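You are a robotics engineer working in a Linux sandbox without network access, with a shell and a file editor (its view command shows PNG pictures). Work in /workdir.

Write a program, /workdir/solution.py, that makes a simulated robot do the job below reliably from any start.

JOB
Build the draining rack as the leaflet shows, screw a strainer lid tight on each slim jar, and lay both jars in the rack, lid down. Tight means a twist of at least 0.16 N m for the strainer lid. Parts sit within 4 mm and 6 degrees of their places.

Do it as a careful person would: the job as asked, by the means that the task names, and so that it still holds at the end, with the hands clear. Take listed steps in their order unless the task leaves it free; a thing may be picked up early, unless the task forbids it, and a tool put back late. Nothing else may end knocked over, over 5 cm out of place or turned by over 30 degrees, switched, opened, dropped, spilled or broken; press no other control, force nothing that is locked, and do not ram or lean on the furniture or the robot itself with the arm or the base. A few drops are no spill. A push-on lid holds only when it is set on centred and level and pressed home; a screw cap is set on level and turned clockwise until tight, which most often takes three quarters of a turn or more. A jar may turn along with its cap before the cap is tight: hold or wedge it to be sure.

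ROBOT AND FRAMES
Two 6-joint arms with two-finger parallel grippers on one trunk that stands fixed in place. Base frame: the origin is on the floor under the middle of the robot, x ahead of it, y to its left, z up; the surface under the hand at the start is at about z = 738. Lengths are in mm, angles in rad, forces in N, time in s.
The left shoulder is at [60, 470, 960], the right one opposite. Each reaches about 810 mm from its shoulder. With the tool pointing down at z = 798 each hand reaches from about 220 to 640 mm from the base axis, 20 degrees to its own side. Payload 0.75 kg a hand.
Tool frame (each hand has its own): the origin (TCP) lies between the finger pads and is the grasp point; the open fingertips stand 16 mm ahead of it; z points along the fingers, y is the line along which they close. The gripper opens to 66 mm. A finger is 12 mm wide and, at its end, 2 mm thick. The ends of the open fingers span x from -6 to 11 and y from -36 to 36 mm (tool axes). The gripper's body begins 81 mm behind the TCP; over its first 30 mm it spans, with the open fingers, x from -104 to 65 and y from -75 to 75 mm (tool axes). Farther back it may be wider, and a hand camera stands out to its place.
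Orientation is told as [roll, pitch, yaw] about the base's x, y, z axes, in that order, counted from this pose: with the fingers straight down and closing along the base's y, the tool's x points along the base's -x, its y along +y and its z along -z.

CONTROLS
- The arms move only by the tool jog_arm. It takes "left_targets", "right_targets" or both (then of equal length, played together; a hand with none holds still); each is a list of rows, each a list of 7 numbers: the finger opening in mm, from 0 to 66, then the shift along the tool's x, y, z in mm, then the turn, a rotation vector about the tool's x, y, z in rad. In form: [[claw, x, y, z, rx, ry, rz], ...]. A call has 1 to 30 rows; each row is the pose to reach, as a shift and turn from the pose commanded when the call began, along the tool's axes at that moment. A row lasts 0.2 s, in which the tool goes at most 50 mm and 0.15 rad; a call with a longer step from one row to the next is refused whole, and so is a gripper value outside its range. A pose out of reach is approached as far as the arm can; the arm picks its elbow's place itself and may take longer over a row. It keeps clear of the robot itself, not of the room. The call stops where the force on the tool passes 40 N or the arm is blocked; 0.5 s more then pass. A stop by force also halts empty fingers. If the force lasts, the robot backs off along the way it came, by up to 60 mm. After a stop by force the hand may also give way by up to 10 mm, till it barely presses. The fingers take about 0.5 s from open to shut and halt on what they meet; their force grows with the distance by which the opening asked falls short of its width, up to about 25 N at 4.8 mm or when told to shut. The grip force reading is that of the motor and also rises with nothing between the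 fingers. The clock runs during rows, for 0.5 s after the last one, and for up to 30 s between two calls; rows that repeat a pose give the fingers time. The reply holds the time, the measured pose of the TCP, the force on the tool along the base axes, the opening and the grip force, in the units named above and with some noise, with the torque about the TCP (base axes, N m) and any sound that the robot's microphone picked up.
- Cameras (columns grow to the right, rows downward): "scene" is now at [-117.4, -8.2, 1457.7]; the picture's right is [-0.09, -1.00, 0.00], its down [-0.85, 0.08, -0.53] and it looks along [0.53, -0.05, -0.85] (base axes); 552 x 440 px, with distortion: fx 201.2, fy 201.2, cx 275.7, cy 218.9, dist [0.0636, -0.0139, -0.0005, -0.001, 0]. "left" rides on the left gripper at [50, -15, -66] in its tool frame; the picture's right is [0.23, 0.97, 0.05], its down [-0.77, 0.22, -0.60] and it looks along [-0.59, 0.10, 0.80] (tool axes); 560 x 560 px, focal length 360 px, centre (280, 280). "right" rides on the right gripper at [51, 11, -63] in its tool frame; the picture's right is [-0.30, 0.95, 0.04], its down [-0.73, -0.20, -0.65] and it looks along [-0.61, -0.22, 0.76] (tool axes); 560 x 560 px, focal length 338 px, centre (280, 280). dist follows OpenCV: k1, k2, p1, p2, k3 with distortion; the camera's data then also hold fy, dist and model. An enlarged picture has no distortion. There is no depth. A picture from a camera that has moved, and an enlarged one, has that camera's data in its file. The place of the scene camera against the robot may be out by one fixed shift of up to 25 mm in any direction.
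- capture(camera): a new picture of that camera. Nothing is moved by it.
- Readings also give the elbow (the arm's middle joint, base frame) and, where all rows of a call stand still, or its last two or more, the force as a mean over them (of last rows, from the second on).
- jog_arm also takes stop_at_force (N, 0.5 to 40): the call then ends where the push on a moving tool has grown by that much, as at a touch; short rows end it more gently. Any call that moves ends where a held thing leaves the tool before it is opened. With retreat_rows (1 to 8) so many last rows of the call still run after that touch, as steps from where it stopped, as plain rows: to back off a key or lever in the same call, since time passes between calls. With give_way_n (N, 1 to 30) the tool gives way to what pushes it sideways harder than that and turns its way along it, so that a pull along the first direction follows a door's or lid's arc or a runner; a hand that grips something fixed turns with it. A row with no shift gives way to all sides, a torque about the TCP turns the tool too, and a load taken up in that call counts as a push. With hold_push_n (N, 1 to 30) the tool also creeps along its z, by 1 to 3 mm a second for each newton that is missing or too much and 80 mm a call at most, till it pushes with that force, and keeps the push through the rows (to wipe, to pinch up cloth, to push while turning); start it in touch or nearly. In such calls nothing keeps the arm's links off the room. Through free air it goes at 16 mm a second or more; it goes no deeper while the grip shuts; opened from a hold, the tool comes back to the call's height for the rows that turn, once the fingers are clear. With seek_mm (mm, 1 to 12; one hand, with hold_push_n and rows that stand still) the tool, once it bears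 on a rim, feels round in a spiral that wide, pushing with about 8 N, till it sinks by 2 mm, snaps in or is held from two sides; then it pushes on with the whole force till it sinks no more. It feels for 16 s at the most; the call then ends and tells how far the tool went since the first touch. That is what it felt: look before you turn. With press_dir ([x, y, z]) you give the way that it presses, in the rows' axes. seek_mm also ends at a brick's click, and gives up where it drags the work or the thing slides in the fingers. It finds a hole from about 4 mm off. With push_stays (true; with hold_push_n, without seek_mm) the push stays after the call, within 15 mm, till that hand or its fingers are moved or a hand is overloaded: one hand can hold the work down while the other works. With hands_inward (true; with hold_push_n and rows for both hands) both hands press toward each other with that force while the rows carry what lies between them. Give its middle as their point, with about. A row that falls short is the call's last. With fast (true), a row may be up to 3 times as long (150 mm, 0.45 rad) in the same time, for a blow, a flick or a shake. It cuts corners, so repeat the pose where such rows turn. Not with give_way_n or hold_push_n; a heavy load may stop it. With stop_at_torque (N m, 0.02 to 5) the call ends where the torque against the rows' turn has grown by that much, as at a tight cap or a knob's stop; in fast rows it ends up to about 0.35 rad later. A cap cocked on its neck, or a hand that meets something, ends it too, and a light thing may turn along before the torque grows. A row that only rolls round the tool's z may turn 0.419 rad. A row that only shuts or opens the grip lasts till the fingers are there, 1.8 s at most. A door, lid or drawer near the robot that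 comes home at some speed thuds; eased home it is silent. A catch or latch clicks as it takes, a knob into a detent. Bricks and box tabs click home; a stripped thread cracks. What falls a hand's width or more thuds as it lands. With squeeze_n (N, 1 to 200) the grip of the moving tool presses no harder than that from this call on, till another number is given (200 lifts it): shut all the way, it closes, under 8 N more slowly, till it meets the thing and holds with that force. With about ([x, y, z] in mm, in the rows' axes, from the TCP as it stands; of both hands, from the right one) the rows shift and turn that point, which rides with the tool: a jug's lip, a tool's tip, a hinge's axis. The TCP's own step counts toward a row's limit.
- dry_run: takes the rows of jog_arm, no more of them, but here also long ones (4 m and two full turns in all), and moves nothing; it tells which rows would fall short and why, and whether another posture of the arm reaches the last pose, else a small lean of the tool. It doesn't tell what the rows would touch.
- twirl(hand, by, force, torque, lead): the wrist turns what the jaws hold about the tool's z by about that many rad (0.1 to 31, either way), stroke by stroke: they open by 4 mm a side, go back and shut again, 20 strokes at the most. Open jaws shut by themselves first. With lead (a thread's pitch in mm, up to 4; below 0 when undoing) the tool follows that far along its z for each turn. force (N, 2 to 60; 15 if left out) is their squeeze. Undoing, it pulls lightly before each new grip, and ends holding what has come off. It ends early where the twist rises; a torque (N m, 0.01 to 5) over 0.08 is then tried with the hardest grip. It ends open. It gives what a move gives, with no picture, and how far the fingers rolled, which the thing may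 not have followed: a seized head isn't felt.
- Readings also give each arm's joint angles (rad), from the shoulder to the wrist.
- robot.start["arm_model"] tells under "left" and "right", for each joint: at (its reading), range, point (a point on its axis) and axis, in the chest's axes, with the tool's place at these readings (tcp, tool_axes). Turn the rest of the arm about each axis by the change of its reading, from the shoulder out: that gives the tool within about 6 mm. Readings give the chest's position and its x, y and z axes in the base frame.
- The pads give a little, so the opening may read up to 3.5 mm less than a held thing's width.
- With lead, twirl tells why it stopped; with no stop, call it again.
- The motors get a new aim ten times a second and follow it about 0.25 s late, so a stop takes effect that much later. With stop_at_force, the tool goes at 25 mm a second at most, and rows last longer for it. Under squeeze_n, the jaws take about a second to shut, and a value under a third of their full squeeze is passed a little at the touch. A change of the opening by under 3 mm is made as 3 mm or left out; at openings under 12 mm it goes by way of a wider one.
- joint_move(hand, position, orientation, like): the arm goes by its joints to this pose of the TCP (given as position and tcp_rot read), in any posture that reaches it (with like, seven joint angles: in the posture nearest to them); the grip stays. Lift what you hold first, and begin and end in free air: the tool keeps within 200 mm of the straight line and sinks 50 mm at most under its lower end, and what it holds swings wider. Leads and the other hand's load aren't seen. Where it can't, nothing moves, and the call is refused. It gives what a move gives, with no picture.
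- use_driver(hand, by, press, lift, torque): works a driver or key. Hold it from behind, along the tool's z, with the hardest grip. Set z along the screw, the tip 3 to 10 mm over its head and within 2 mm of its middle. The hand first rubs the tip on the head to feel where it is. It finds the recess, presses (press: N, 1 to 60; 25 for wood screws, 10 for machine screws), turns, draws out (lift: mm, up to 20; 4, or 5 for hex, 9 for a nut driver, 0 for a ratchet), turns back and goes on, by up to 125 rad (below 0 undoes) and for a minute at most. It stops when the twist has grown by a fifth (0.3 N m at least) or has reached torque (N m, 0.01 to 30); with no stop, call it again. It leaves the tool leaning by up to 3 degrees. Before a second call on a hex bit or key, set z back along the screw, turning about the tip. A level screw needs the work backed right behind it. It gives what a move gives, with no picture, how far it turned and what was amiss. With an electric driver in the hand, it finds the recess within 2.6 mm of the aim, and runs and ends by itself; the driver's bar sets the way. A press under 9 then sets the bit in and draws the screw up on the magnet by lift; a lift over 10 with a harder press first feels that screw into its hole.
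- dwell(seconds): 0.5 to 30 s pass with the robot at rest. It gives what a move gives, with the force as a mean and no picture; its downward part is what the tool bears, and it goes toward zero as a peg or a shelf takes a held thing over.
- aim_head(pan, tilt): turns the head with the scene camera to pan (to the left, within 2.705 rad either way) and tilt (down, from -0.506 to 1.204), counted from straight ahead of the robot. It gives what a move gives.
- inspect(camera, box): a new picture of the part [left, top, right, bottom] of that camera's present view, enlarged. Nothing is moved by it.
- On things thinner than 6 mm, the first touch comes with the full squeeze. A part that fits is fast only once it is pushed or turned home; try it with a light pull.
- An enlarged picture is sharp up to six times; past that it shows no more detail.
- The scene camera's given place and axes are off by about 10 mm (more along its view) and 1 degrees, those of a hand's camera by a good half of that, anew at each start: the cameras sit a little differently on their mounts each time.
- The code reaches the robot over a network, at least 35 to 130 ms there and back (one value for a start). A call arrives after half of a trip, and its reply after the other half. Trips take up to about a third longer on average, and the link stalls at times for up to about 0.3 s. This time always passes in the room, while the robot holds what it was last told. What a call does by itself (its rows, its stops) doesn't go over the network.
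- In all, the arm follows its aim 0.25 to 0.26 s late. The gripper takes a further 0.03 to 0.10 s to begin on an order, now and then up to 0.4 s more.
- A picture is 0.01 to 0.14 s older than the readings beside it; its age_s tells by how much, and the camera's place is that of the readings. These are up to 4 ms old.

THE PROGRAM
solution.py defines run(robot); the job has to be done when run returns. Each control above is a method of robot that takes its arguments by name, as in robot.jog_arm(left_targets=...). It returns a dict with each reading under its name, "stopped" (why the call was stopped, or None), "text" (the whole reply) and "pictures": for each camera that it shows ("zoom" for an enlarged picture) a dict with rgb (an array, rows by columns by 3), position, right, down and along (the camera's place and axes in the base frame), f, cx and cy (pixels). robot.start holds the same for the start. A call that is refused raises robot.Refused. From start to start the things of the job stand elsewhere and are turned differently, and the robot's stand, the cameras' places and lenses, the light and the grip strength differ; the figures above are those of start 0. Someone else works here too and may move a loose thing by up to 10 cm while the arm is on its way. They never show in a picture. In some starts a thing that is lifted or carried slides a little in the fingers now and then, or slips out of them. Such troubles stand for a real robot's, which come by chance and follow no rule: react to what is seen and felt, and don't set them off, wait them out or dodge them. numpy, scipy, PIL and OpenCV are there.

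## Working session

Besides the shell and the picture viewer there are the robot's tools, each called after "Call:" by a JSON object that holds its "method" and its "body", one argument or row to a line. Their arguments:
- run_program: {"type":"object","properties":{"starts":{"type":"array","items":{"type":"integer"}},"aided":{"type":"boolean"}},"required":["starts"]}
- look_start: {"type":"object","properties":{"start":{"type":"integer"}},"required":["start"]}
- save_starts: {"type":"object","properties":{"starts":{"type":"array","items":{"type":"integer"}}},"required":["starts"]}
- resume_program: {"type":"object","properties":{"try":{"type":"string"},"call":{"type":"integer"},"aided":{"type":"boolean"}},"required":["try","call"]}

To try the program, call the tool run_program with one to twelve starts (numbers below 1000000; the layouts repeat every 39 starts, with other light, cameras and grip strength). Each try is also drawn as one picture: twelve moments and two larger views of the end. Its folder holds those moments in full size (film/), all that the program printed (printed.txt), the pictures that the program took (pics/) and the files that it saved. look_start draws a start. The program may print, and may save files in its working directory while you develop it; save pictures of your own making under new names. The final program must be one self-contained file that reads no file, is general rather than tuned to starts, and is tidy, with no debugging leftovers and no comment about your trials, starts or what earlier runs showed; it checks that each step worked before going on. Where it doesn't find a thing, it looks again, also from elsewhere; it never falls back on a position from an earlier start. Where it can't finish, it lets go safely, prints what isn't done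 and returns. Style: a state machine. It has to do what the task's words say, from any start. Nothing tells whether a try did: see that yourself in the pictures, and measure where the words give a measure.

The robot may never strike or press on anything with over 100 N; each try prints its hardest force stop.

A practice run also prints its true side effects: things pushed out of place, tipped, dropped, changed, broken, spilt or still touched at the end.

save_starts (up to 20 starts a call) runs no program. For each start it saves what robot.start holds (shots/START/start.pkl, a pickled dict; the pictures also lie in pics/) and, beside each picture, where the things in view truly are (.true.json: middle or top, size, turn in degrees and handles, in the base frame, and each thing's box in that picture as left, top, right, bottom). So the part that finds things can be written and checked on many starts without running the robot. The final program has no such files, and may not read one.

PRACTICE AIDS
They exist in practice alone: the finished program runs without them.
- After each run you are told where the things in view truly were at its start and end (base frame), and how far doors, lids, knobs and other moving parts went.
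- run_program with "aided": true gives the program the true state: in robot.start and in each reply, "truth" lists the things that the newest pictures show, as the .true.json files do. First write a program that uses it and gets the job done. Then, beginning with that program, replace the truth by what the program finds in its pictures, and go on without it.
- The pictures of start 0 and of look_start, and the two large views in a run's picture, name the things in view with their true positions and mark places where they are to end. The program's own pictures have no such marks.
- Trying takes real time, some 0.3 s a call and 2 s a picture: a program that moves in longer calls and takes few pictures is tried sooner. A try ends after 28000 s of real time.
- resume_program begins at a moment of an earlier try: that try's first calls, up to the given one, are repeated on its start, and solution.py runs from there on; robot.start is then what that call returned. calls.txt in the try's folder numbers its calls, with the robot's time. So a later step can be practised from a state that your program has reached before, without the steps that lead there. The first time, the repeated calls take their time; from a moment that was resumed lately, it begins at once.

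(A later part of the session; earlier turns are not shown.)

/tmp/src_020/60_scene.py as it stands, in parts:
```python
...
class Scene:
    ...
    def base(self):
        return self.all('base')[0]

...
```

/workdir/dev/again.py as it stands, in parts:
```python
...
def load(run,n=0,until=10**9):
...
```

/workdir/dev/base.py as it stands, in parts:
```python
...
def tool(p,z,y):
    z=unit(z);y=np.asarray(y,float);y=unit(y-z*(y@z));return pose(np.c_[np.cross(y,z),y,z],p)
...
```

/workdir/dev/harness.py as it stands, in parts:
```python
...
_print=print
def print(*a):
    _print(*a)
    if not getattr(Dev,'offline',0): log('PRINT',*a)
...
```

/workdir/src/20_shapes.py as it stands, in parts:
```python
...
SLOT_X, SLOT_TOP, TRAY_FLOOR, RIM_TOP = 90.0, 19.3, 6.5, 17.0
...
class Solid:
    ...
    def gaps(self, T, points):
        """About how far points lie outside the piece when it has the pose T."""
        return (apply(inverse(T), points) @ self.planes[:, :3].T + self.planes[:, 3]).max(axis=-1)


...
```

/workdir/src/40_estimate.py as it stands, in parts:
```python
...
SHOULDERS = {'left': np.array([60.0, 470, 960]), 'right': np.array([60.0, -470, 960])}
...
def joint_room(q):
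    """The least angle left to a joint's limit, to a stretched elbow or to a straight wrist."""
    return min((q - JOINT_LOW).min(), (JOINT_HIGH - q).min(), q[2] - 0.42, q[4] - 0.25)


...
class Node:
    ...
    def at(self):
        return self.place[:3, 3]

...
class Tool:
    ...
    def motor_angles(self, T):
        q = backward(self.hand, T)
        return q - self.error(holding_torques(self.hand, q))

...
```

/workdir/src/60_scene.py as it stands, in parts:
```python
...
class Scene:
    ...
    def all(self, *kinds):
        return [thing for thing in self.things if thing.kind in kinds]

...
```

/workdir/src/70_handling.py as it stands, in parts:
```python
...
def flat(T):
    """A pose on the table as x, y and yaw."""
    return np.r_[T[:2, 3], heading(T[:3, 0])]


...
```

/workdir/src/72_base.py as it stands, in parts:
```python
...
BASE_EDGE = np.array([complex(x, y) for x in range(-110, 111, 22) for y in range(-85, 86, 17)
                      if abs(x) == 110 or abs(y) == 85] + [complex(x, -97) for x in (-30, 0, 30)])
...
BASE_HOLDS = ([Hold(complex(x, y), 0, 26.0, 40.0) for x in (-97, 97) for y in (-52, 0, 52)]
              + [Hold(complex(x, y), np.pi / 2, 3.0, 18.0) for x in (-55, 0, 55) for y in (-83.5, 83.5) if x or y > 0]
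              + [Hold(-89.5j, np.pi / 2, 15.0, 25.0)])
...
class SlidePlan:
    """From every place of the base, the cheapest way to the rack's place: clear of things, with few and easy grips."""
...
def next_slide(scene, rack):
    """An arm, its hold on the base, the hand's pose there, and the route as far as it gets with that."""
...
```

View /workdir/runs/037_start22/film.png

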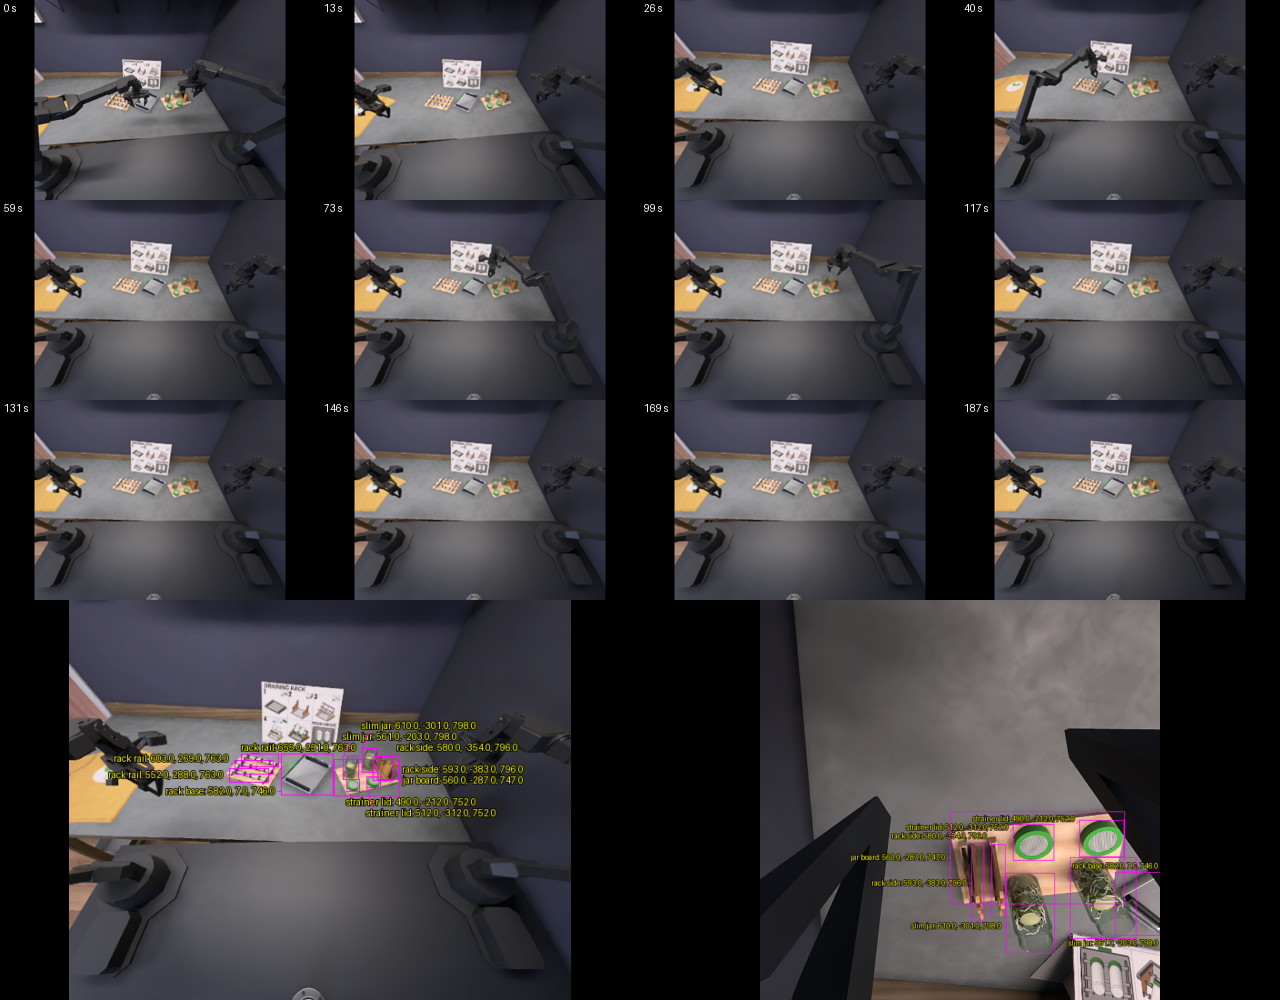

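```bash
cd /workdir && cat src/72_base.py src/70_handling.py
```

```text
# ---------------------------------------------------------------- drawing the base to where both hands reach it

RACK_PLACE = np.array([286.0, -50.0, np.pi / 2])
BASE_EDGE = np.array([complex(x, y) for x in range(-110, 111, 22) for y in range(-85, 86, 17)
                      if abs(x) == 110 or abs(y) == 85] + [complex(x, -97) for x in (-30, 0, 30)])
Hold = namedtuple('Hold', 'point closing width lever')  # `lever` is the torque it bears per unit of the base's drag
BASE_HOLDS = ([Hold(complex(x, y), 0, 26.0, 40.0) for x in (-97, 97) for y in (-52, 0, 52)]
              + [Hold(complex(x, y), np.pi / 2, 3.0, 18.0) for x in (-55, 0, 55) for y in (-83.5, 83.5) if x or y > 0]
              + [Hold(-89.5j, np.pi / 2, 15.0, 25.0)])
FRICTION_RADIUS = 75.0


def base_is_placed(scene):
    """Whether the base is near enough to the rack's place; the more it carries, the farther off it may stay."""
    x, y, yaw = flat(scene.base.place) - RACK_PLACE
    leeway = np.inf if scene.all('closed jar') else 2.5 if scene.riders('side') or scene.carrier.load else 1
    return max(abs(x + 1) / 11, abs(y) / 25, abs(wrap(yaw)) / (6 * DEG)) < leeway


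class SlidePlan:
    """From every place of the base, the cheapest way to the rack's place: clear of things, with few and easy grips."""
    CELL, FIRST, SHAPE = np.array([15, 15, 7.5 * DEG]), np.array([-1, -9, 0]), (24, 24, 48)
    NEW_GRIP = 120.0

    def __init__(self, scene, rack, grips):
        cells = np.indices(self.SHAPE).reshape(3, -1).T
        self.places = RACK_PLACE + (cells + self.FIRST) * self.CELL
        self.grips = [None] + grips
        middles, spins, count = self.places[:, :2] @ [1, 1j], np.exp(1j * self.places[:, 2]), len(cells)
        floor = np.stack(np.meshgrid(np.arange(0, 900, 4), np.arange(-500, 500, 4), scene.table.at[2] + [5, RIM_TOP],
                                     indexing='ij'), axis=-1)
        free = np.where(floor[..., 0] > 230, scene.gaps(floor, but=rack), AMPLE).min(axis=-1)
        edge = (middles[:, None] + spins[:, None] * BASE_EDGE + 2 + 502j) / 4
        crowding = 6 * np.maximum(1 - free[edge.real.astype(int), edge.imag.astype(int)].min(axis=1) / 26, 0) ** 2
        links = []
        for layer, (arm, hold) in list(enumerate(self.grips))[1:]:
            spots = middles + spins * hold.point
            reach = np.abs(spots - complex(*SHOULDERS[arm.hand][:2]))
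            usable = (reach < 625) & (spots.real > 255) & (crowding < 9)
            for tall in set(scene.all('jar', 'side')) - set(rack):
                usable &= np.abs(spots - complex(*tall.at[:2])) > 100
            here = np.flatnonzero(usable)
            strain = 1 + crowding ** 2 + crowding + np.maximum(reach - 580, 0) / 40
            links.append((here, layer * count + here, np.full(len(here), self.NEW_GRIP)))
            for step in np.indices((3, 3, 3)).reshape(3, -1).T[:13] - 1:
                there = np.ravel_multi_index((cells[here] + step).T, self.SHAPE, mode=('clip', 'clip', 'wrap'))
                move, angle = complex(*(step * self.CELL)[:2]), step[2] * self.CELL[2]
                length = np.hypot(abs(move), FRICTION_RADIUS * angle)
                offset = spins[here] * np.exp(0.5j * angle) * hold.point
                lever = (FRICTION_RADIUS ** 2 * angle - (offset.conj() * move).imag) / length
                cost = length * (strain[here] + (lever / hold.lever) ** 2)
                valid = usable[there] & (cells[there] - cells[here] == step)[:, :2].all(axis=1)
                links.append((layer * count + here[valid], layer * count + there[valid], cost[valid]))
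        starts, ends, costs = map(np.concatenate, zip(*links))
        graph = csr_matrix((costs, (starts, ends)), shape=(len(self.grips) * count,) * 2)
        self.onward = dijkstra(graph, directed=False, indices=self.cell(RACK_PLACE), return_predecessors=True)[1]

    def cell(self, place):
        index = np.round((place - RACK_PLACE) / self.CELL).astype(int) - self.FIRST
        return np.ravel_multi_index(index, self.SHAPE, mode=('clip', 'clip', 'wrap'))

    def leg(self, place):
        """The next arm and hold, and the places through which they take the base."""
        node, count, route = self.onward[self.cell(place)], len(self.places), []
        if node < 0:
            raise Trouble('no hand gets at the base')
        arm, hold = self.grips[node // count]
        while node >= count:
            route.append(self.places[node % count])
            node = self.onward[node]
        route = np.array([place] + route[1:])
        route[:, 2] = np.unwrap(route[:, 2])
        route[1:-1] = (route[:-2] + route[1:-1] + route[2:]) / 3
        return arm, hold, route


def next_slide(scene, rack):
    """An arm, its hold on the base, the hand's pose there, and the route as far as it gets with that."""
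    base, sides = rack[0], scene.riders('side')
    holds = [hold for hold in BASE_HOLDS if all(abs(side.T[0, 3] - hold.point.real) > 60 for side in sides)]
    grips = list(product(scene.arms, holds))
    while grips:
        arm, hold, route = SlidePlan(scene, rack, grips).leg(flat(base.place))
        options = []
        for lean, roll in product((0, -0.17, 0.17, -0.35, 0.35), (0, np.pi)):
            grip = from_above((hold.point.real, hold.point.imag, 9 + 4 * abs(lean)), hold.closing + roll, lean, 16)
            poses = [base.place @ grip @ shift(z=-55)]
            poses += [scene.table.place @ standing(*place) @ grip for place in route]
            options.append((scene.passable(arm, poses, hold.width + 16, rack) - 1, grip))
        count, grip = max(options, key=lambda option: option[0])
        if count >= min(len(route), 4):
            return arm, hold, grip, route[:count]
        grips.remove((arm, hold))
    raise Trouble('no hand gets at the base')


def draw_base(scene):
    base, rack = scene.base, [scene.base] + scene.riders('side', 'rail')
    for part in rack[1:]:
        part.hand_over(base)
    for arm in scene.arms:
        scene.park(arm)
    arm, hold, grip, route = next_slide(scene, rack)
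    scene.close_in(arm, base, Grip(grip, hold.width, hold.width + 16, 55))
    arm.shut(base, hold.width)
    for stretch in np.array_split(route[1:], (len(route) + 2) // 3) + [route[-1:]]:
        held = standing(*flat(inverse(base.place) @ arm.place @ inverse(grip)), 1.0) @ grip
        poses = [arm.place] + [scene.table.place @ standing(*place) @ held for place in stretch]
        if angle_between(held[:3, 1], grip[:3, 1]) > 22 * DEG or scene.passable(arm, poses, None, rack, 0) < len(poses):
            break
        steps = [blend(A, B, share) for A, B in zip(poses, poses[1:]) for share in (0.33, 0.67, 1)]
        arm.follow([arm.tool.motor_angles(T) for T in steps], free=False)
        base.put(scene.table, standing(*flat(arm.place @ inverse(held))), doubt((5, 5, 0.7), (0.4, 0.4, 3)))
        if not confirmed(scene.look(base, None, arm)):
            raise Trouble('the base did not follow the hand')
    scene.let_go(arm, hold.width + 20, 50)
    base.put(scene.table, standing(*flat(base.place)), 2 * ON_TABLE)
    scene.confirm(base, None)


# ---------------------------------------------------------------- taking and setting down

ON_TABLE = doubt((1, 1, 0.05), (0.03, 0.03, 0.5))
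WORK_MIDDLE = np.array([360.0, -55.0])
ENOUGH_ROOM = {'side': 7, 'rail': 5, 'jar': 10, 'lid': 10, 'closed jar': 10}
Grip = namedtuple('Grip', 'T width opening back merit', defaults=[0.0])  # T is the tool's pose in the thing's frame


def from_above(point, closing, lean=0.0, depth=0.0):
    """A grip with the fingers down, closing along a heading; `point` lies `depth` ahead of the tool's origin."""
    return pose(rot_z(closing - np.pi / 2) @ DOWN @ rot_y(lean), point) @ shift(x=-3, z=-depth)


def backed_off(T, distance):
    """The tool drawn back along its fingers, and lifted a little if they are level."""
    return shift(z=distance * max(0.5 + T[2, 2], 0)) @ T @ shift(z=-distance)


def flat(T):
    """A pose on the table as x, y and yaw."""
    return np.r_[T[:2, 3], heading(T[:3, 0])]


def standing(x, y, yaw=0.0, z=0.0):
    return pose(rot_z(yaw), (x, y, z))


def best_of(options, complaint):
    """What follows the score in the option with the highest one."""
    if not options:
        raise Trouble(complaint)
    return max(options, key=lambda option: option[0])[1:]


class Workplace(Scene):
    """A scene in which the hands take, carry and let go of things."""

    def __init__(self, robot):
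        super().__init__(robot)
        self.tried = []  # the tool's poses in the grips since the last one that worked

    def confirm(self, thing, *cameras):
        """Makes sure that a thing is where it is thought to be, and sharpens that."""
        if refuted(self.look(thing, *cameras)):
            if not self.held(thing):
                self.lose(thing)
            raise Trouble('the %s is not where it was' % thing.kind)

    def grip_options(self, arm, thing, grips, place=None):
        """Rates those of the grips that the arm can take on a thing, where it is or at another place."""
        place, enough, options = thing.place if place is None else place, ENOUGH_ROOM[thing.kind], []
        but = [thing] + [other for other in self.arms if not other.load]
        for grip in grips(self, arm, place):
            T = place @ grip.T
            ease = min(arm.room(T), arm.room(backed_off(T, grip.back)))
            if ease < 0.07 or apply(T, HAND_CLOUD)[:, 2].min() < self.table.at[2] + 6:
                continue
            points = np.array([arm.points(backed_off(T, way), grip.opening, False) for way in (0, 15)])
            heights = points[..., 2] - self.table.at[2]
            rooms = np.minimum(self.gaps(points, arm, but), heights).min(axis=1).clip(max=enough)
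            if rooms.min() > -3:
                merit = grip.merit - 5 * sum(norm((T - failed) @ (0, 0, -50, 1)) < 15 for failed in self.tried)
                options.append((merit + rooms.min() + 0.3 * rooms[1] + 10 * min(ease, 0.25), arm, thing, grip))
        return options

    def close_in(self, arm, thing, grip, helper=None):
        """Brings the open fingers round a thing."""
        self.tried.append(thing.place @ grip.T)
        self.travel(arm, backed_off(thing.place @ grip.T, grip.back))
        thing.loosen(RESTING[thing.kind] / 3)
        self.confirm(thing, helper, arm)
        arm.claw = grip.opening
        for distance in (grip.back - 15, 0):
            arm.reach(backed_off(thing.place @ grip.T, distance), 10.0, 1.5, 1)
            self.confirm(thing, helper, arm)
        if arm.miss(thing.place @ grip.T) > 1.2:
            arm.reach(thing.place @ grip.T, 4.0, 1.2, 2)

    def take(self, usual, things, grips, rise):
        """Picks up one of the things, first any in the way, with the usual hand unless the other does far better."""
        things = [thing for thing in things if norm(thing.middle[:2] - WORK_MIDDLE) < 210] or things
        options = [(score + 8 * (arm is usual), arm, *rest)
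                   for free, thing in product(self.arms, things) if not free.load
                   for score, arm, *rest in self.grip_options(free, thing, grips)]
        if not options:
            self.lose(things[0])
        arm, thing, grip = best_of(options, 'no hand gets at the %s as it seems to lie' % things[0].kind)
        if not self.other(arm).load:
            self.park(self.other(arm))
        self.close_in(arm, thing, grip)
        arm.take_over(thing, grip)
        self.tried.clear()
        arm.withdraw(shift(z=rise) @ arm.place, 6.0)
        thing.loosen(thing.about_parent(SLIDING / 4))
        self.measure((None, arm), thing)

    def measure(self, cameras, load, *targets):
        """Looks at the thing in hand and at the things that are to take it."""
        views = [self.picture(camera, load.corners, 35.0) for camera in cameras]
        for target in targets:
            target.loosen(RESTING[target.kind] / 8)
            self.fit_in_turn(target, views)
        load.loosen(self.slack(load) / 18)
        if all(refuted(self.fit(load, views, size * self.slack(load))) for size in (1, 2)):
            raise Trouble('the %s is not where the hand should have it' % load.kind)

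    def standing_room(self, thing, T):
        return self.gaps(apply(T, CLOUDS[thing.kind]), but=[thing]).min()

    def landing(self, arm, places):
        """The best of the rated places at which the arm can stand its load, turned whichever way suits it."""
        for _, place in sorted(places, key=lambda rated: -rated[0]):
            options = []
            for T in [place @ spin for spin in turned(np.eye(4), 12)]:
                goal = arm.bringing(T)
                if min(arm.room(goal), arm.room(backed_off(goal, 70))) > 0.07:
                    room = min(self.room(arm, backed_off(goal, way), FULL_OPEN, loaded=False) for way in (0, 30, 60))
                    if room > 3:
                        options.append((min(room, 15) - 3 * norm(to_twist(inverse(arm.place) @ goal)[3:]), T))
            if options:
                return max(options, key=lambda option: option[0])[1]
        raise Trouble('there is no place to set the %s down' % arm.load.kind)

    def set_down(self, arm, places, back):
        """Lowers the held thing at one of the rated places until the table holds the arm up, and lets go of it."""
        thing, T = arm.load, self.landing(arm, places)
        self.travel(arm, arm.bringing(shift(z=30) @ T))
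        self.measure((None, arm), thing)
        for depth in range(2, 30, 3):
            arm.line(arm.bringing(shift(z=-depth) @ T), 4.0, free=False)
            early = thing.at[2] - T[2, 3]
            if early + depth > 3.5 or arm.reply[arm.hand + '_force'][2] > 10:
                break
        arm.line(shift(z=-1) @ arm.place, free=False)
        self.let_go(arm, min(arm.width + 20, FULL_OPEN), back)
        thing.loosen(doubt((0, 0, early), 0))
        height = apply(inverse(self.table.place), T[:3, 3])[2]
        thing.pin(standing(*flat(thing.T), height), np.diag([0, 0, 2, 300, 300, 0]))

    def let_go(self, arm, opening, back=0.0, up=0.0, onto=None):
        """Opens the fingers and draws them back, or up, past the sides of what they held."""
        if arm.load:
            arm.load.hand_over(onto or self.table)
            arm.load.loosen(doubt(1, 1))
            arm.load = None
        arm.grip(opening)
        across = arm.place[:3, 1]
        arm.withdraw(shift(*up * unit(EZ - across[2] * across)) @ backed_off(arm.place, back), 10.0)

    def disengage(self, arm, release):
        """Gets a hand clear of whatever it was at; it keeps its load unless told to release it."""
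        arm.note(self.robot.dwell(seconds=0.5))
        if arm.load and not arm.gripping:
            arm.load.hand_over(self.table)
            self.lose(arm.load)
            arm.load = None
        if arm.load and not release:
            arm.withdraw(shift(z=AMPLE - max(self.room(arm, arm.place), 0)) @ arm.place, 5.0)
        elif arm.load or self.room(arm, arm.place) < 20:
            self.let_go(arm, min(max(arm.width, arm.claw) + 12, FULL_OPEN), 60)
        arm.anchor()
```

```bash
cd /workdir && cat src/60_scene.py
```

```text
# ---------------------------------------------------------------- looking at the work

HEAD_TILT = 0.9
AMPLE = 30.0
COUNTS = {'lid': 2, 'jar': 2, 'rail': 3, 'base': 1, 'side': 2, 'rail board': 1, 'jar board': 1}
RESTING = {'lid': doubt((2, 2, 4), (0.7, 0.7, 0)), 'jar': doubt((2, 2, 4), (0.2, 0.2, 0)),
           'base': doubt((2, 2, 0.2), (0.1, 0.1, 3)), 'side': doubt((2, 2, 2), (0.3, 2, 1.5)),
           'rail': doubt((2, 2, 5), (0, 2, 3)), 'closed jar': doubt((2, 2, 2), (0.5, 0.5, 0)),
           'rail board': doubt((3, 3, 0.5), (0.1, 0.1, 3)), 'jar board': doubt((3, 3, 0.5), (0.1, 0.1, 3))}
SLIDING = doubt((7, 0.6, 7), (1.5, 8, 1.5))
STRAY_MERIT = 0.17
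CLEAREST = ('base', 'lid', 'rail', 'side', 'closed jar', 'jar', 'jar board', 'rail board')
COVERS = {'side': 'rail', 'rail': 'closed jar'}
BOARD_LOADS = {'jar board': ('lid', 'jar'), 'rail board': ('rail',)}
SEEKING_STANDS = (((-1, 60), (0.7, 55), (-0.2, 62)), ((1.1, 64), (-0.6, 50), (0.3, 72)))
SWEEP = [(x, y, 45) for x in (360, 560) for y in (-430, -230, -30, 170, 370)]


def confirmed(matches):
    return any(match.good for match in matches) and sum(match.merit for match in matches) > 0


def refuted(matches):
    return any(match.refuted for match in matches) and not confirmed(matches)


def most_central(views, point):
    return min(views, key=lambda view: norm(view.pixels(apply(inverse(view.camera.place), point)) - view.size / 2))


def clearest_first(things):
    return sorted(things, key=lambda thing: CLEAREST.index(thing.kind))


def middle_of(things):
    return np.mean([thing.at for thing in things], axis=0)


class Scene:
    """The arms, the cameras and the things, with the means to look at them."""

    def __init__(self, robot):
        self.robot, self.stands = robot, list(SEEKING_STANDS)
        self.left, self.right = self.arms = [Arm(robot, hand) for hand in ('left', 'right')]
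        self.start_afresh()

    def start_afresh(self):
        self.belief = Belief()
        for arm in self.arms:
            arm.enrol(self.belief)
        self.table = Node(self.belief, None, shift(z=740), doubt((0, 0, 10), 0))
        self.head = self.lens = None
        self.things = []
        self.missing = [Thing(self.belief, kind) for kind, count in COUNTS.items() for _ in range(count)]
        self.base, = [thing for thing in self.missing if thing.kind == 'base']

    def aim_head(self):
        self.robot.aim_head(pan=0.0, tilt=HEAD_TILT)
        self.robot.dwell(seconds=1.0)
        self.lens = self.robot.capture(camera='scene')['pictures']['scene']
        self.head = Node(self.belief, None, View(self.lens).told, doubt((12, 12, 18), 1.0))

    def lose(self, thing):
        self.things.remove(thing)
        self.missing.append(thing)

    def regain(self, thing):
        self.missing.remove(thing)
        self.things.append(thing)

    @property
    def wanted(self):
        """The missing things that the job cannot do without."""
        return clearest_first(thing for thing in self.missing if thing.kind not in BOARD_LOADS)

    def all(self, *kinds):
        return [thing for thing in self.things if thing.kind in kinds]

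    def held(self, thing):
        return thing in (self.left.load, self.right.load)

    def resting(self, kind):
        return [thing for thing in self.all(kind) if not self.held(thing)]

    def rides(self, thing):
        """Whether a thing has been put on the base."""
        over = (np.abs(apply(inverse(self.base.place), thing.at)[:2]) < (105, 80)).all()
        return over and thing is not self.base and not self.held(thing)

    def riders(self, *kinds):
        return [thing for thing in self.all(*kinds) if self.rides(thing)]

    def covered(self, thing):
        """Whether a part of the rack is held in its place, and largely hidden, by those laid on it."""
        return self.rides(thing) and bool(self.riders(COVERS.get(thing.kind)))

    def slack(self, thing):
        """How far a thing may have slid in the fingers or been nudged where it lies."""
        if self.held(thing):
            return thing.about_parent(SLIDING)
        if self.rides(thing) or thing.toppled:
            return thing.freedoms @ doubt(4, 3)
        return thing.freedoms @ doubt((5, 5, 0.5), (0.2, 4 if thing.kind in ('side', 'rail') else 0.2, 6))

    @property
    def carrier(self):
        """The arm whose load is dealt with first."""
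        return self.right if self.right.load else self.left

    def other(self, arm):
        return self.left if arm is self.right else self.right

    def picture(self, arm, points=None, margin=15.0):
        """An enlarged picture round these points, by an arm's camera or (arm None) by the head's."""
        name, camera = (arm.hand, arm.camera) if arm else ('scene', self.head)
        lens = (arm or self).lens
        size = np.array(lens['rgb'].shape[1::-1], float)
        pixels = np.array([(0, 0), size])
        if points is not None:
            seen = apply(inverse(camera.place), points)
            depth = np.maximum(seen[:, 2:], 20.0)
            flat = np.vstack([seen[:, :2] / depth + s * margin / depth for s in (-1, 1)])
            if lens.get('dist') is not None:
                r2 = (flat ** 2).sum(axis=1, keepdims=True)
                flat = flat * (1 + lens['dist'][0] * r2 + lens['dist'][1] * r2 ** 2)
            pixels = np.clip(flat * lens['f'] + [lens['cx'], lens['cy']], 0, size)
        half = size / 2 * np.clip((np.ptp(pixels, axis=0) / size).max(), 1 / 3 if arm else 1 / 6, 1)
        middle = np.clip((pixels.min(axis=0) + pixels.max(axis=0)) / 2, half, size - half)
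        reply = self.robot.inspect(camera=name, box=np.round(np.r_[middle - half, middle + half]).astype(int).tolist())
        view = View(reply['pictures']['zoom'])
        view.arm, view.camera = arm, camera
        if arm:
            view.q = backward(arm.hand, view.told @ inverse(arm.mount))
            arm.tool.moved_to(view.q)
        return self.situate(view)

    def situate(self, view):
        """Notes where a view's camera now stands over the table, and which parts of the robot may hide things."""
        solids = [(PLATFORM, np.eye(4))]
        for arm in self.arms:
            solids += arm.fingers() if arm is view.arm else arm.limbs()
        view.place = inverse(self.table.place) @ view.camera.place
        view.robot = [(shape, inverse(view.camera.place) @ T) for shape, T in solids]
        return view

    def match(self, view, thing, slack=doubt(0, 0), sighted=None):
        """Seeks a thing's outline near its expected place, or where it was sighted."""
        guess, spread = sighted or self.belief.relative(thing, view.camera)
        back = inverse(view.camera.place)
        others = [(other.shape, back @ other.place) for other in self.things if other is not thing]
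        return Match(view, thing.shape, guess, spread + slack @ slack.T, self.situate(view).robot + others)

    def fit_in_turn(self, thing, views):
        """Seeks a thing in one picture after the other and takes each good match in as a measurement."""
        matches = []
        for view in views:
            match = self.match(view, thing)
            if match.good:
                self.belief.absorb(thing, view.camera, match.guess, match.information, match.pull)
            matches.append(match)
        return matches

    def fit(self, thing, views, slack):
        """Measures a thing; it is taken to have strayed, by about `slack`, only if all pictures together say so."""
        before = self.belief.snapshot()
        matches = self.fit_in_turn(thing, views)
        options = [(sum(match.merit for match in matches) + STRAY_MERIT, matches, self.belief.snapshot())]
        strays = [(0, np.zeros(6), slack)]
        if self.held(thing):  # a load mostly slides downward
            down = thing.about_parent(np.r_[thing.parent.place[2, :3] * (-1, 0, -1), 0, 0, 0])
            strays += [(STRAY_MERIT / 2, way * down, np.c_[slack / 3, 5 * down]) for way in (12, 28)]
        for first, (merit, twist, deviations) in product([match.view for match in matches if match.doubtful], strays):
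            self.belief.restore(before)
            thing.nudge(twist)
            thing.loosen(deviations)
            wider = self.fit_in_turn(thing, sorted(views, key=lambda view: view is not first))
            if wider[0].quality > 0.6 * wider[0].clarity and not wider[0].hidden:
                options.append((sum(match.merit for match in wider) + merit, wider, self.belief.snapshot()))
        _, matches, belief = max(options, key=lambda option: option[0])
        self.belief.restore(belief)
        return matches

    def look(self, thing, *cameras):
        """Measures a thing in new pictures by these cameras; gives the matches."""
        return self.fit(thing, [self.picture(camera, thing.corners, 25.0) for camera in cameras], self.slack(thing))

    def overview(self):
        """The head camera's pictures of the whole work place."""
        z = self.table.at[2]
        return [self.picture(None, np.array([(250, y - 200, z), (250, y + 200, z), (720, y, z + 110)]), 0)
                for y in (-40, -370, 290)]

    def discover(self, kind, views, near=None):
        """Seeks the missing things of a kind anywhere in these views, or only near a point."""
        missing = [thing for thing in self.missing if thing.kind == kind]
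        if not missing:
            return
        for view in views:
            camera = view.arm.tool.place_at(view.q) @ view.camera.T if view.arm else self.head.place
            view.place = inverse(self.table.place) @ camera
        known = [(thing.kind, inverse(self.table.place) @ thing.place) for thing in self.things]
        spots = SPOTS if near is None else SPOTS[np.linalg.norm(SPOTS[:, :2] - near[:2], axis=1) < 150]
        close = [view for view in views if view.arm]
        fallen = bool(close) and kind in FALLEN and any(thing.parent for thing in missing)
        found = dict(zip(missing, sightings(views, kind, len(missing), known, spots, fallen)))
        for thing, sighting in found.items():
            thing.put(self.table, sighting.T, thing.freedoms @ doubt(2, 3) if fallen else RESTING[kind])
            self.regain(thing)
        if close:
            return self.review(close, found)
        spread = doubt(3, (0.5, 0.5, 2 * (kind not in ROUND))) ** 2
        for thing, seen in [(thing, inverse(self.head.place) @ thing.place) for thing in found]:
            match = self.match(most_central(views, thing.at), thing, sighted=(seen, spread))
            thing.loosen(doubt((40, 40, 0), 0))
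            self.belief.absorb(thing, self.head, seen, match.information, match.pull)

    def discover_board(self, kind, views):
        """Seeks a board under the things that it carries; the jar board's holders are at the end away from them."""
        if self.all(kind) or not self.all(*BOARD_LOADS[kind]):
            return
        middle = np.median([thing.at for thing in self.all(*BOARD_LOADS[kind])], axis=0)
        self.discover(kind, views, middle)
        for board in self.all(kind):
            if apply(inverse(board.place), middle)[0] > 0:
                board.T = board.T @ pose(rot_z(np.pi))

    def recall(self, kind, *cameras):
        """Looks for the missing things of a kind where they were last seen."""
        for thing in [thing for thing in self.missing if thing.kind == kind and thing.parent]:
            if confirmed(self.look(thing, *cameras)):
                self.regain(thing)

    def seek(self, kind, hint, views):
        """Goes over the table with the hands' cameras, from a hinted place on, until all things of a kind are found."""
        places = [hint, hint] + sorted(apply(self.table.place, SWEEP), key=lambda place: norm(place - hint))
        for place in places:
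            self.stands.reverse()
            arm, place = self.left if place[1] > 0 else self.right, np.r_[place[:2], self.table.at[2] + 45]
            self.park(self.other(arm))
            close = self.go_round(arm, place, self.stands[-1], 310.0 if arm.load else 235.0)
            self.recall(kind, arm, None)
            self.discover(kind, close + [most_central(views, place)], place)
            if not any(thing.kind == kind for thing in self.missing):
                break

    def take_stock(self, views):
        """Looks whether the things still lie where they were; one that does not is missing from now on."""
        for thing in clearest_first(self.things):
            if self.held(thing) or self.covered(thing) or thing.kind in BOARD_LOADS:
                continue
            match = self.match(most_central(views, thing.at), thing, RESTING[thing.kind] / 3)
            if not (match.good or match.hidden) and refuted(self.look(thing, None)):
                self.lose(thing)

    def find_fingers(self, arm):
        """Measures how the camera sits on the hand by the outline of the fingers."""
        shape = moved(FINGERS[-1], shift(y=-arm.width / 2)) + moved(FINGERS[1], shift(y=arm.width / 2))
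        view = self.picture(arm)
        guess, spread = self.belief.relative(arm.tool, arm.camera)
        match = Match(view, shape, guess, spread)
        if match.quality > 0.7:
            self.belief.absorb(arm.tool, arm.camera, guess, 4 * match.information, 4 * match.pull)
        return match.quality > 0.7

    @property
    def breadth(self):
        """How far the arms may go to either side: a wall may stand beside the robot or a little beyond the boards."""
        return max([575.0] + [np.abs(board.corners[:, 1]).max() + 110 for board in self.all(*BOARD_LOADS)])

    def gaps(self, points, arm=None, but=()):
        """For each point the distance, up to an ample one, to the things, the fixtures and the other arm."""
        solids = [(solid, np.eye(4)) for solid in PLATFORM + LEAFLET_ZONE]
        solids += [(HAZE, shift(*thing.at[:2], self.table.at[2])) for thing in self.wanted if thing.parent]
        for thing in self.things:
            if thing not in but and thing.parent is not (arm and arm.tool):
                solids += zip(thing.shape, repeat(thing.place))
        for other in self.arms:
            if arm and other is not arm and other not in but:
                solids += [(solid, T) for shape, T in other.limbs() for solid in shape]
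        gaps = np.minimum(self.breadth - np.abs(points[..., 1]), AMPLE)
        for solid, T in solids:
            near = np.linalg.norm(points - apply(T, solid.centre), axis=-1) < solid.radius + AMPLE
            if near.any():
                gaps[near] = np.minimum(gaps[near], solid.gaps(T, points[near]))
        return gaps

    def room(self, arm, T, width=None, but=(), loaded=True):
        """How far the arm keeps from everything, the table included, when the tool has this pose."""
        points = arm.points(T, width, loaded)
        return min(self.gaps(points, arm, but).min(), points[:, 2].min() - self.table.at[2] + 10)

    def passable(self, arm, poses, width=None, but=(), margin=1.0):
        """How many of these tool poses the arm can take one after the other."""
        before = arm.tool.motor_angles(poses[0])
        for count, T in enumerate(poses):
            q = arm.tool.motor_angles(T)
            awkward = joint_room(q) < 0.07 * margin or np.abs(q - before).max() > 1.5
            if awkward or self.room(arm, T, width, but) < 4 * margin:
                return count
            before = q
        return len(poses)

    def travel(self, arm, T, speed=35.0):
        """Takes the tool to a pose: straight up as far as needed, across by the joints, and straight down."""
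        start, best, arm.claw = arm.place, None, 0.0 if arm.load else FULL_OPEN
        if self.room(arm, T) < -3:
            raise Trouble('something is in the way of the %s hand' % arm.hand)
        wanted = min(AMPLE, self.room(arm, start), self.room(arm, T)) - 3
        for rise in (0, 25, 50, 80, 110, 140, 180, 230):
            top = min(start[2, 3], T[2, 3]) + rise
            up, down = [arm.escape_path(end, shift(z=top - end[2, 3]) @ end, 25.0) if top > end[2, 3]
                        else [arm.tool.motor_angles(end)] for end in (start, T)]
            across = arm.swing_path(up[-1], down[-1], speed)
            poses = np.array([arm.tool.place_at(q) for q in up[-1:] + across])
            rooms = np.array([self.room(arm, each) for each in poses])
            from_ends = np.linalg.norm(poses[:, None, :3, 3] - poses[[0, -1], :3, 3], axis=2).min(axis=1)
            needed = np.minimum(15 + from_ends / 10 if rise else max(wanted, 8) + from_ends / 3, AMPLE - 3)
            if best is None or rooms.min() > best[0] + 2 or (rooms >= needed).all():
                best = rooms.min(), up + across + down[::-1]
            if (rooms >= needed).all():
                break
        if best[0] < min(wanted, 5):
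            raise Trouble('there is no free way for the %s hand' % arm.hand)
        arm.follow(best[1])

    def park(self, arm):
        sign = SIDE_SIGN[arm.hand]
        T = pose(rot_z(0.5 * sign) @ DOWN, (290, -460 * sign, self.table.at[2] + 270))
        if arm.miss(T) > 25:
            self.travel(arm, T, 45.0)
        arm.anchor()

    def viewpoint(self, arm, target, bearing, slope, distance):
        """The tool's pose from which its camera looks down at a target along this bearing."""
        sight = rot_z(bearing) @ rot_y(slope) @ EX
        R = rot_z(bearing) @ rot_y(slope - 65 * DEG) @ DOWN
        T = pose(R, target - distance * sight - R @ arm.mount[:3, 3])
        inward = [within_reach(arm.hand, shift(y=way * SIDE_SIGN[arm.hand]) @ T) for way in range(0, 300, 10)]
        return next((T for T in inward if np.abs(arm.points(T)[:, 1]).max() < self.breadth - AMPLE), inward[-1])

    def watch(self, arm, target, inward, slope):
        """Brings a hand to where its camera sees the other one's work, as near as is safe."""
        for distance in range(240, 400, 20):
            T = self.viewpoint(arm, target, inward * SIDE_SIGN[arm.hand], slope, distance)
            if arm.room(T) > 0 and self.room(arm, T @ shift(z=15), FULL_OPEN) > 28:
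                return self.travel(arm, T, 45.0)

    def go_round(self, arm, target, stands, height=270.0):
        """Looks at a place from several sides, which also teaches the arm's errors; gives the views."""
        views = []
        for aside, slope in stands:
            bearing = heading(target - SHOULDERS[arm.hand]) + aside * SIDE_SIGN[arm.hand]
            self.travel(arm, self.viewpoint(arm, target, bearing, slope * DEG, height / np.sin(slope * DEG)), 45.0)
            views.append(self.picture(arm))
            self.review(views[-1:], self.things)
        return views

    def review(self, views, things):
        """Fits things in views that a hand has taken while nothing was moved."""
        for view in views:
            tool, now = view.arm.tool, view.arm.tool.q
            tool.moved_to(view.q)
            for thing in clearest_first(things):
                if norm(thing.at - view.camera.at) < 520 and thing.kind not in BOARD_LOADS:
                    self.fit_in_turn(thing, [view])
            tool.moved_to(now)
```

```bash
cd /workdir && cat dev/again.py; ls dev; ls runs/037_start22 | head -30; grep -n "LEAFLET_ZONE\|^PLATFORM" -A3 src/20_shapes.py; cat py
```

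```text
"""offline replay of a recorded run: again(run[,from_call]) ; output in /tmp/w"""
import glob,pickle,sys,os
for f in sorted(glob.glob('/workdir/src/*.py'))+['/workdir/dev/harness.py']: exec(compile(open(f).read(),f,'exec'))
class End(BaseException): pass
def records(run):
    out=[]
    with open(f'/workdir/runs/{run}/rec.pkl','rb') as f:
        while True:
            try: out.append(pickle.load(f))
            except EOFError: return out
def dec(r): return dict(r,pictures={k:dict(p,rgb=cv2.imdecode(p['rgb'],1)) for k,p in r['pictures'].items()}) if r.get('pictures') else r
class Tape:
    class Refused(Exception): pass
    def __init__(s,rec): s.start=dec(rec[0][2]);s.rec=rec[1:];s.until=10**9
    def __getattr__(s,name):
        def g(**kw):
            if not s.rec or s.rec[0][0]!=name or Dev.n>=s.until or kw.get('camera')!=s.rec[0][1].get('camera'): raise End(f'{Dev.n} {name}')
            r=s.rec.pop(0)[2]
            if isinstance(r,str): raise s.Refused(r)
            return dec(r)
        return g
def load(run,n=0,until=10**9):
    Dev.offline=1;os.makedirs('/tmp/w/ov',exist_ok=True);os.chdir('/tmp/w');open('log.txt','w')
    t=Tape(records(run));t.until=until;first=min(int(f.split('job')[-1][:-4]) for f in glob.glob(f'/workdir/runs/{run}/job*.pkl'))
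    robot=Spy(t);k=n-first
    while k:
        r=t.rec.pop(0);k-=not isinstance(r[2],str)
        if isinstance(r[2],dict) and r[2].get('truth') and r[1].get('camera')=='scene': Dev.truth=r[2]['truth']
    u=_U(open(f'/workdir/runs/{run}/job{n}.pkl','rb'));u.robot=robot;Dev.n=n
    Dev.job,state=u.load();Dev.job.scene.tried=getattr(Dev.job.scene,'tried',[]);return Dev.job,state
def again(run,n=0,until=10**9):
    job,state=load(run,n,until);Dev.job=job
    try: job.run(state)
    except End as e: print('tape ends',e)
    return job
if __name__=='__main__': again(sys.argv[1],*map(int,sys.argv[2:]))
again.py
ba.py
ba2.py
base.py
bl.py
cal1.py
cal2.py
cal3.py
collect.py
common.py
drop.py
e1.py
e2.py
e3.py
e4.py
e5.py
e6.py
e7.py
e8.py
e9.py
fing.py
grab_sides.py
harness.py
kin_test.py
lib.py
lint.py
off.py
pic.py
rd.py
rect.py
replay.py
shapes0.py
shp.py
sub.py
t_base.py
t_cam.py
t_det.py
t_ext.py
t_fall.py
t_feat.py
t_force.py
t_hunt.py
t_lid.py
t_marks.py
t_prof.py
t_show.py
t_sidepic.py
t_sides.py
t_slide.py
t_slides.py
t_survey.py
t_text.py
t_wall.py
topple.py
calls.txt
film
film.png
job0.pkl
job42.pkl
job51.pkl
job52.pkl
job54.pkl
job57.pkl
job59.pkl
job62.pkl
job64.pkl
job67.pkl
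job69.pkl
job72.pkl
job74.pkl
job77.pkl
job79.pkl
job82.pkl
job84.pkl
job87.pkl
job89.pkl
job92.pkl
job94.pkl
job97.pkl
log.txt
ov
pics
printed.txt
rec.pkl
142:PLATFORM = [box((-400, 182), (-620, 620), (772, 836), tone='dark')]
143:LEAFLET_ZONE = [Solid([(x, y, z) for y in (-350, 260) for x, z in ((700, 800), (810, 1020), (950, 1020), (950, 800))])]
144-HAZE = drum([(0, 120), (120, 120)], sides=12)  # round the last place of a thing that has gone missing
145-CLOUDS = {kind: cloud(shape, 9) for kind, shape in SHAPES.items()}
146-HULLS = {kind: Solid(np.vstack([solid.corners for solid in shape])) for kind, shape in SHAPES.items()}
#!/bin/bash
PYTHONPATH=/workdir/dev:/workdir:$PYTHONPATH exec python "$@"
```

```bash
cd /workdir && grep -n "STATE\|END\|truth" runs/037_start22/log.txt | head -60; ls runs/037_start22/pics | head -80
```

```text
1:[0 0s/0] STATE survey
92:[42 92s/115] STATE search
115:[51 108s/149] STATE draw_base
117:[52 116s/163] STATE recover
118:[54 124s/168] STATE check
129:[57 124s/171] STATE draw_base
131:[57 124s/193] STATE recover
132:[59 132s/198] STATE check
143:[62 132s/199] STATE draw_base
145:[62 132s/205] STATE recover
146:[64 139s/209] STATE check
157:[67 139s/212] STATE draw_base
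159:[67 139s/227] STATE recover
160:[69 148s/232] STATE check
171:[72 148s/234] STATE draw_base
173:[72 148s/241] STATE recover
174:[74 155s/245] STATE check
185:[77 155s/247] STATE draw_base
187:[77 155s/252] STATE recover
188:[79 162s/256] STATE check
199:[82 162s/258] STATE draw_base
201:[82 162s/264] STATE recover
202:[84 170s/267] STATE check
213:[87 170s/269] STATE draw_base
215:[87 170s/276] STATE recover
216:[89 177s/280] STATE check
227:[92 177s/283] STATE draw_base
229:[92 177s/288] STATE recover
230:[94 184s/291] STATE check
241:[97 184s/293] STATE draw_base
243:[99 187s/295] END lid [ 492.39 -217.56  746.25] 0.0
244:[99 187s/295] END lid [ 512.31 -317.95  746.1 ] -0.0
245:[99 187s/295] END jar [ 611.51 -308.32  746.12] 0.0
246:[99 187s/295] END jar [ 563.5  -209.67  745.99] -0.0
247:[99 187s/295] END rail [663.59 243.17 765.5 ] 69.0
248:[99 187s/295] END rail [612.19 262.81 765.57] 69.1
249:[99 187s/295] END rail [560.78 282.43 765.63] 69.1
250:[99 187s/295] END base [583.44  -4.76 738.46] 146.9
251:[99 187s/295] END jar board [ 562.11 -293.37  738.49] -74.3
252:[99 187s/295] END rail board [613.07 263.45 738.38] 69.0
253:[99 187s/295] END side [ 593.52 -390.81  745.89] 105.3
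254:[99 187s/295] END side [ 581.11 -363.07  744.12] 106.3
000_left.json
000_left.png
000_right.json
000_right.png
000_scene.json
000_scene.png
010_scene.json
010_scene.png
011_zoom.json
011_zoom.png
012_zoom.json
012_zoom.png
013_zoom.json
013_zoom.png
014_zoom.json
014_zoom.png
017_zoom.json
017_zoom.png
020_zoom.json
020_zoom.png
023_zoom.json
023_zoom.png
025_zoom.json
025_zoom.png
028_zoom.json
028_zoom.png
030_zoom.json
030_zoom.png
033_zoom.json
033_zoom.png
035_zoom.json
035_zoom.png
038_zoom.json
038_zoom.png
041_zoom.json
041_zoom.png
043_zoom.json
043_zoom.png
046_zoom.json
046_zoom.png
048_zoom.json
048_zoom.png
051_zoom.json
051_zoom.png
052_zoom.json
052_zoom.png
053_zoom.json
053_zoom.png
054_zoom.json
054_zoom.png
055_zoom.json
055_zoom.png
056_zoom.json
056_zoom.png
059_zoom.json
059_zoom.png
061_zoom.json
061_zoom.png
064_zoom.json
064_zoom.png
070_zoom.json
070_zoom.png
071_zoom.json
071_zoom.png
072_zoom.json
072_zoom.png
076_zoom.json
076_zoom.png
077_zoom.json
077_zoom.png
078_zoom.json
078_zoom.png
082_zoom.json
082_zoom.png
083_zoom.json
083_zoom.png
084_zoom.json
084_zoom.png
088_zoom.json
088_zoom.png
```

```bash
cd /workdir && cat > dev/t_22.py <<'E'
from again import *
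job,state=load('037_start22',51)
sc=job.scene
_pass=sc.passable
def passable(arm,poses,width=None,but=(),margin=1.0):
    before = arm.tool.motor_angles(poses[0])
    for count, T in enumerate(poses):
        q = arm.tool.motor_angles(T)
        jr,jump,room=joint_room(q),np.abs(q - before).max(),sc.room(arm, T, width, but)
        if jr<.07 or jump>1.5 or room<4:
            _print('   ',count,len(poses),'jr %.2f jump %.2f room %.1f'%(jr,jump,room));return count
        before=q
    return len(poses)
sc.passable=passable
_leg=SlidePlan.leg
def leg(s,place):
    r=_leg(s,place);_print(r[0].hand,r[1],len(r[2]),r[2][0],r[2][-1]);return r
SlidePlan.leg=leg
try: print(next_slide(sc,[sc.base]))
except Trouble as e: print(e)
pl=flat(sc.base.place)
for h in BASE_HOLDS:
    sp=complex(*pl[:2])+np.exp(1j*pl[2])*h.point
    _print(h,np.round(sp),[round(abs(sp-complex(*SHOULDERS[a][:2]))) for a in ('left','right')],[round(abs(sp-complex(*t.at[:2]))) for t in sc.all('jar')])
e=complex(*pl[:2])+np.exp(1j*pl[2])*BASE_EDGE
for z in (5,RIM_TOP): _print(sc.gaps(np.c_[e.real,e.imag,np.full(len(e),sc.table.at[2]+z)],but=[sc.base]).round())
E
./py dev/t_22.py; cat dev/t_slide.py
```

```text
"""t_slide.py run statecall piccall: landscape of the held load's fit"""
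from again import *
run,n,until=sys.argv[1],int(sys.argv[2]),int(sys.argv[3])
job,state=load(run,n,until);sc=job.scene
_fit=Scene.fit
class Got(BaseException): pass
def fit(s,thing,views,slack):
    if Dev.n>=until: raise Got(thing,views,slack)
    return _fit(s,thing,views,slack)
Scene.fit=fit
try: job.run(state)
except Got as g: thing,views,slack=g.args
Scene.fit=_fit
if __name__=='__main__':
    rng=np.random.default_rng(0);out=[]
    g=[sc.belief.relative(thing,v.camera)[0] for v in views]
    sm=slack/5
    for i in range(250):
        tw=slack@rng.normal(size=6)*.6+np.r_[-thing.place[2,:3]*rng.uniform(0,40),0,0,0]
        m=sc.match(views[-1],thing,sighted=(g[-1]@from_twist(tw),sm@sm.T+doubt(.5,(1,1,0))**2))
        out.append((m.quality,to_twist(inverse(g[-1])@m.T),m))
    out.sort(key=lambda x:-x[0])
    for q,t,m in out[:12]: print('%.2f'%q,np.r_[t[:3],t[3:]/DEG].round(1),{l:round(float(m.support[m.outline.looks==l].mean()),2) for l in set(m.outline.looks)}, (lambda u:np.r_[u[:3],u[3:]/DEG].round(1))(adjoint(thing.T)@t))
    from mont import mont
    ims=[]
    for q,t,m in out[:3]:
        im=np.ascontiguousarray((255*(m.view.rgb[:,:,::-1]/255)**.7).astype(np.uint8))
        for p,s in zip(m.view.pixels(apply(m.T,m.outline.points)),m.support): cv2.circle(im,tuple(int(x) for x in p),1,(0,255,255) if s>.5 else (0,0,255),-1)
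        ims.append(im)
    for look in ('glass','core','sprouts'):
        f=views[-1].feature(look,1.5 if look!='sprouts' else 6);lo,hi=np.percentile(f,(2,98));ims.append(cv2.cvtColor((np.clip((f-lo)/(hi-lo),0,1)*255).astype(np.uint8),cv2.COLOR_GRAY2BGR))
    cv2.imwrite('/tmp/m.png',mont(ims,3,.8,['']*6))Traceback (most recent call last):
  File "/workdir/dev/t_22.py", line 19, in <module>
    try: print(next_slide(sc,[sc.base]))
               ~~~~~~~~~~^^^^^^^^^^^^^^
  File "/workdir/src/72_base.py", line 83, in next_slide
    arm, hold, route = SlidePlan(scene, rack, grips).leg(flat(base.place))
                       ~~~~~~~~~~~~~~~~~~~~~~~~~~~~~~~~~^^^^^^^^^^^^^^^^^^
  File "/workdir/dev/t_22.py", line 17, in leg
    r=_leg(s,place);_print(r[0].hand,r[1],len(r[2]),r[2][0],r[2][-1]);return r
                    ^^^^^^
NameError: name '_print' is not defined. Did you mean: 'print'?
```

View /workdir/runs/037_start22/pics/011_zoom.png

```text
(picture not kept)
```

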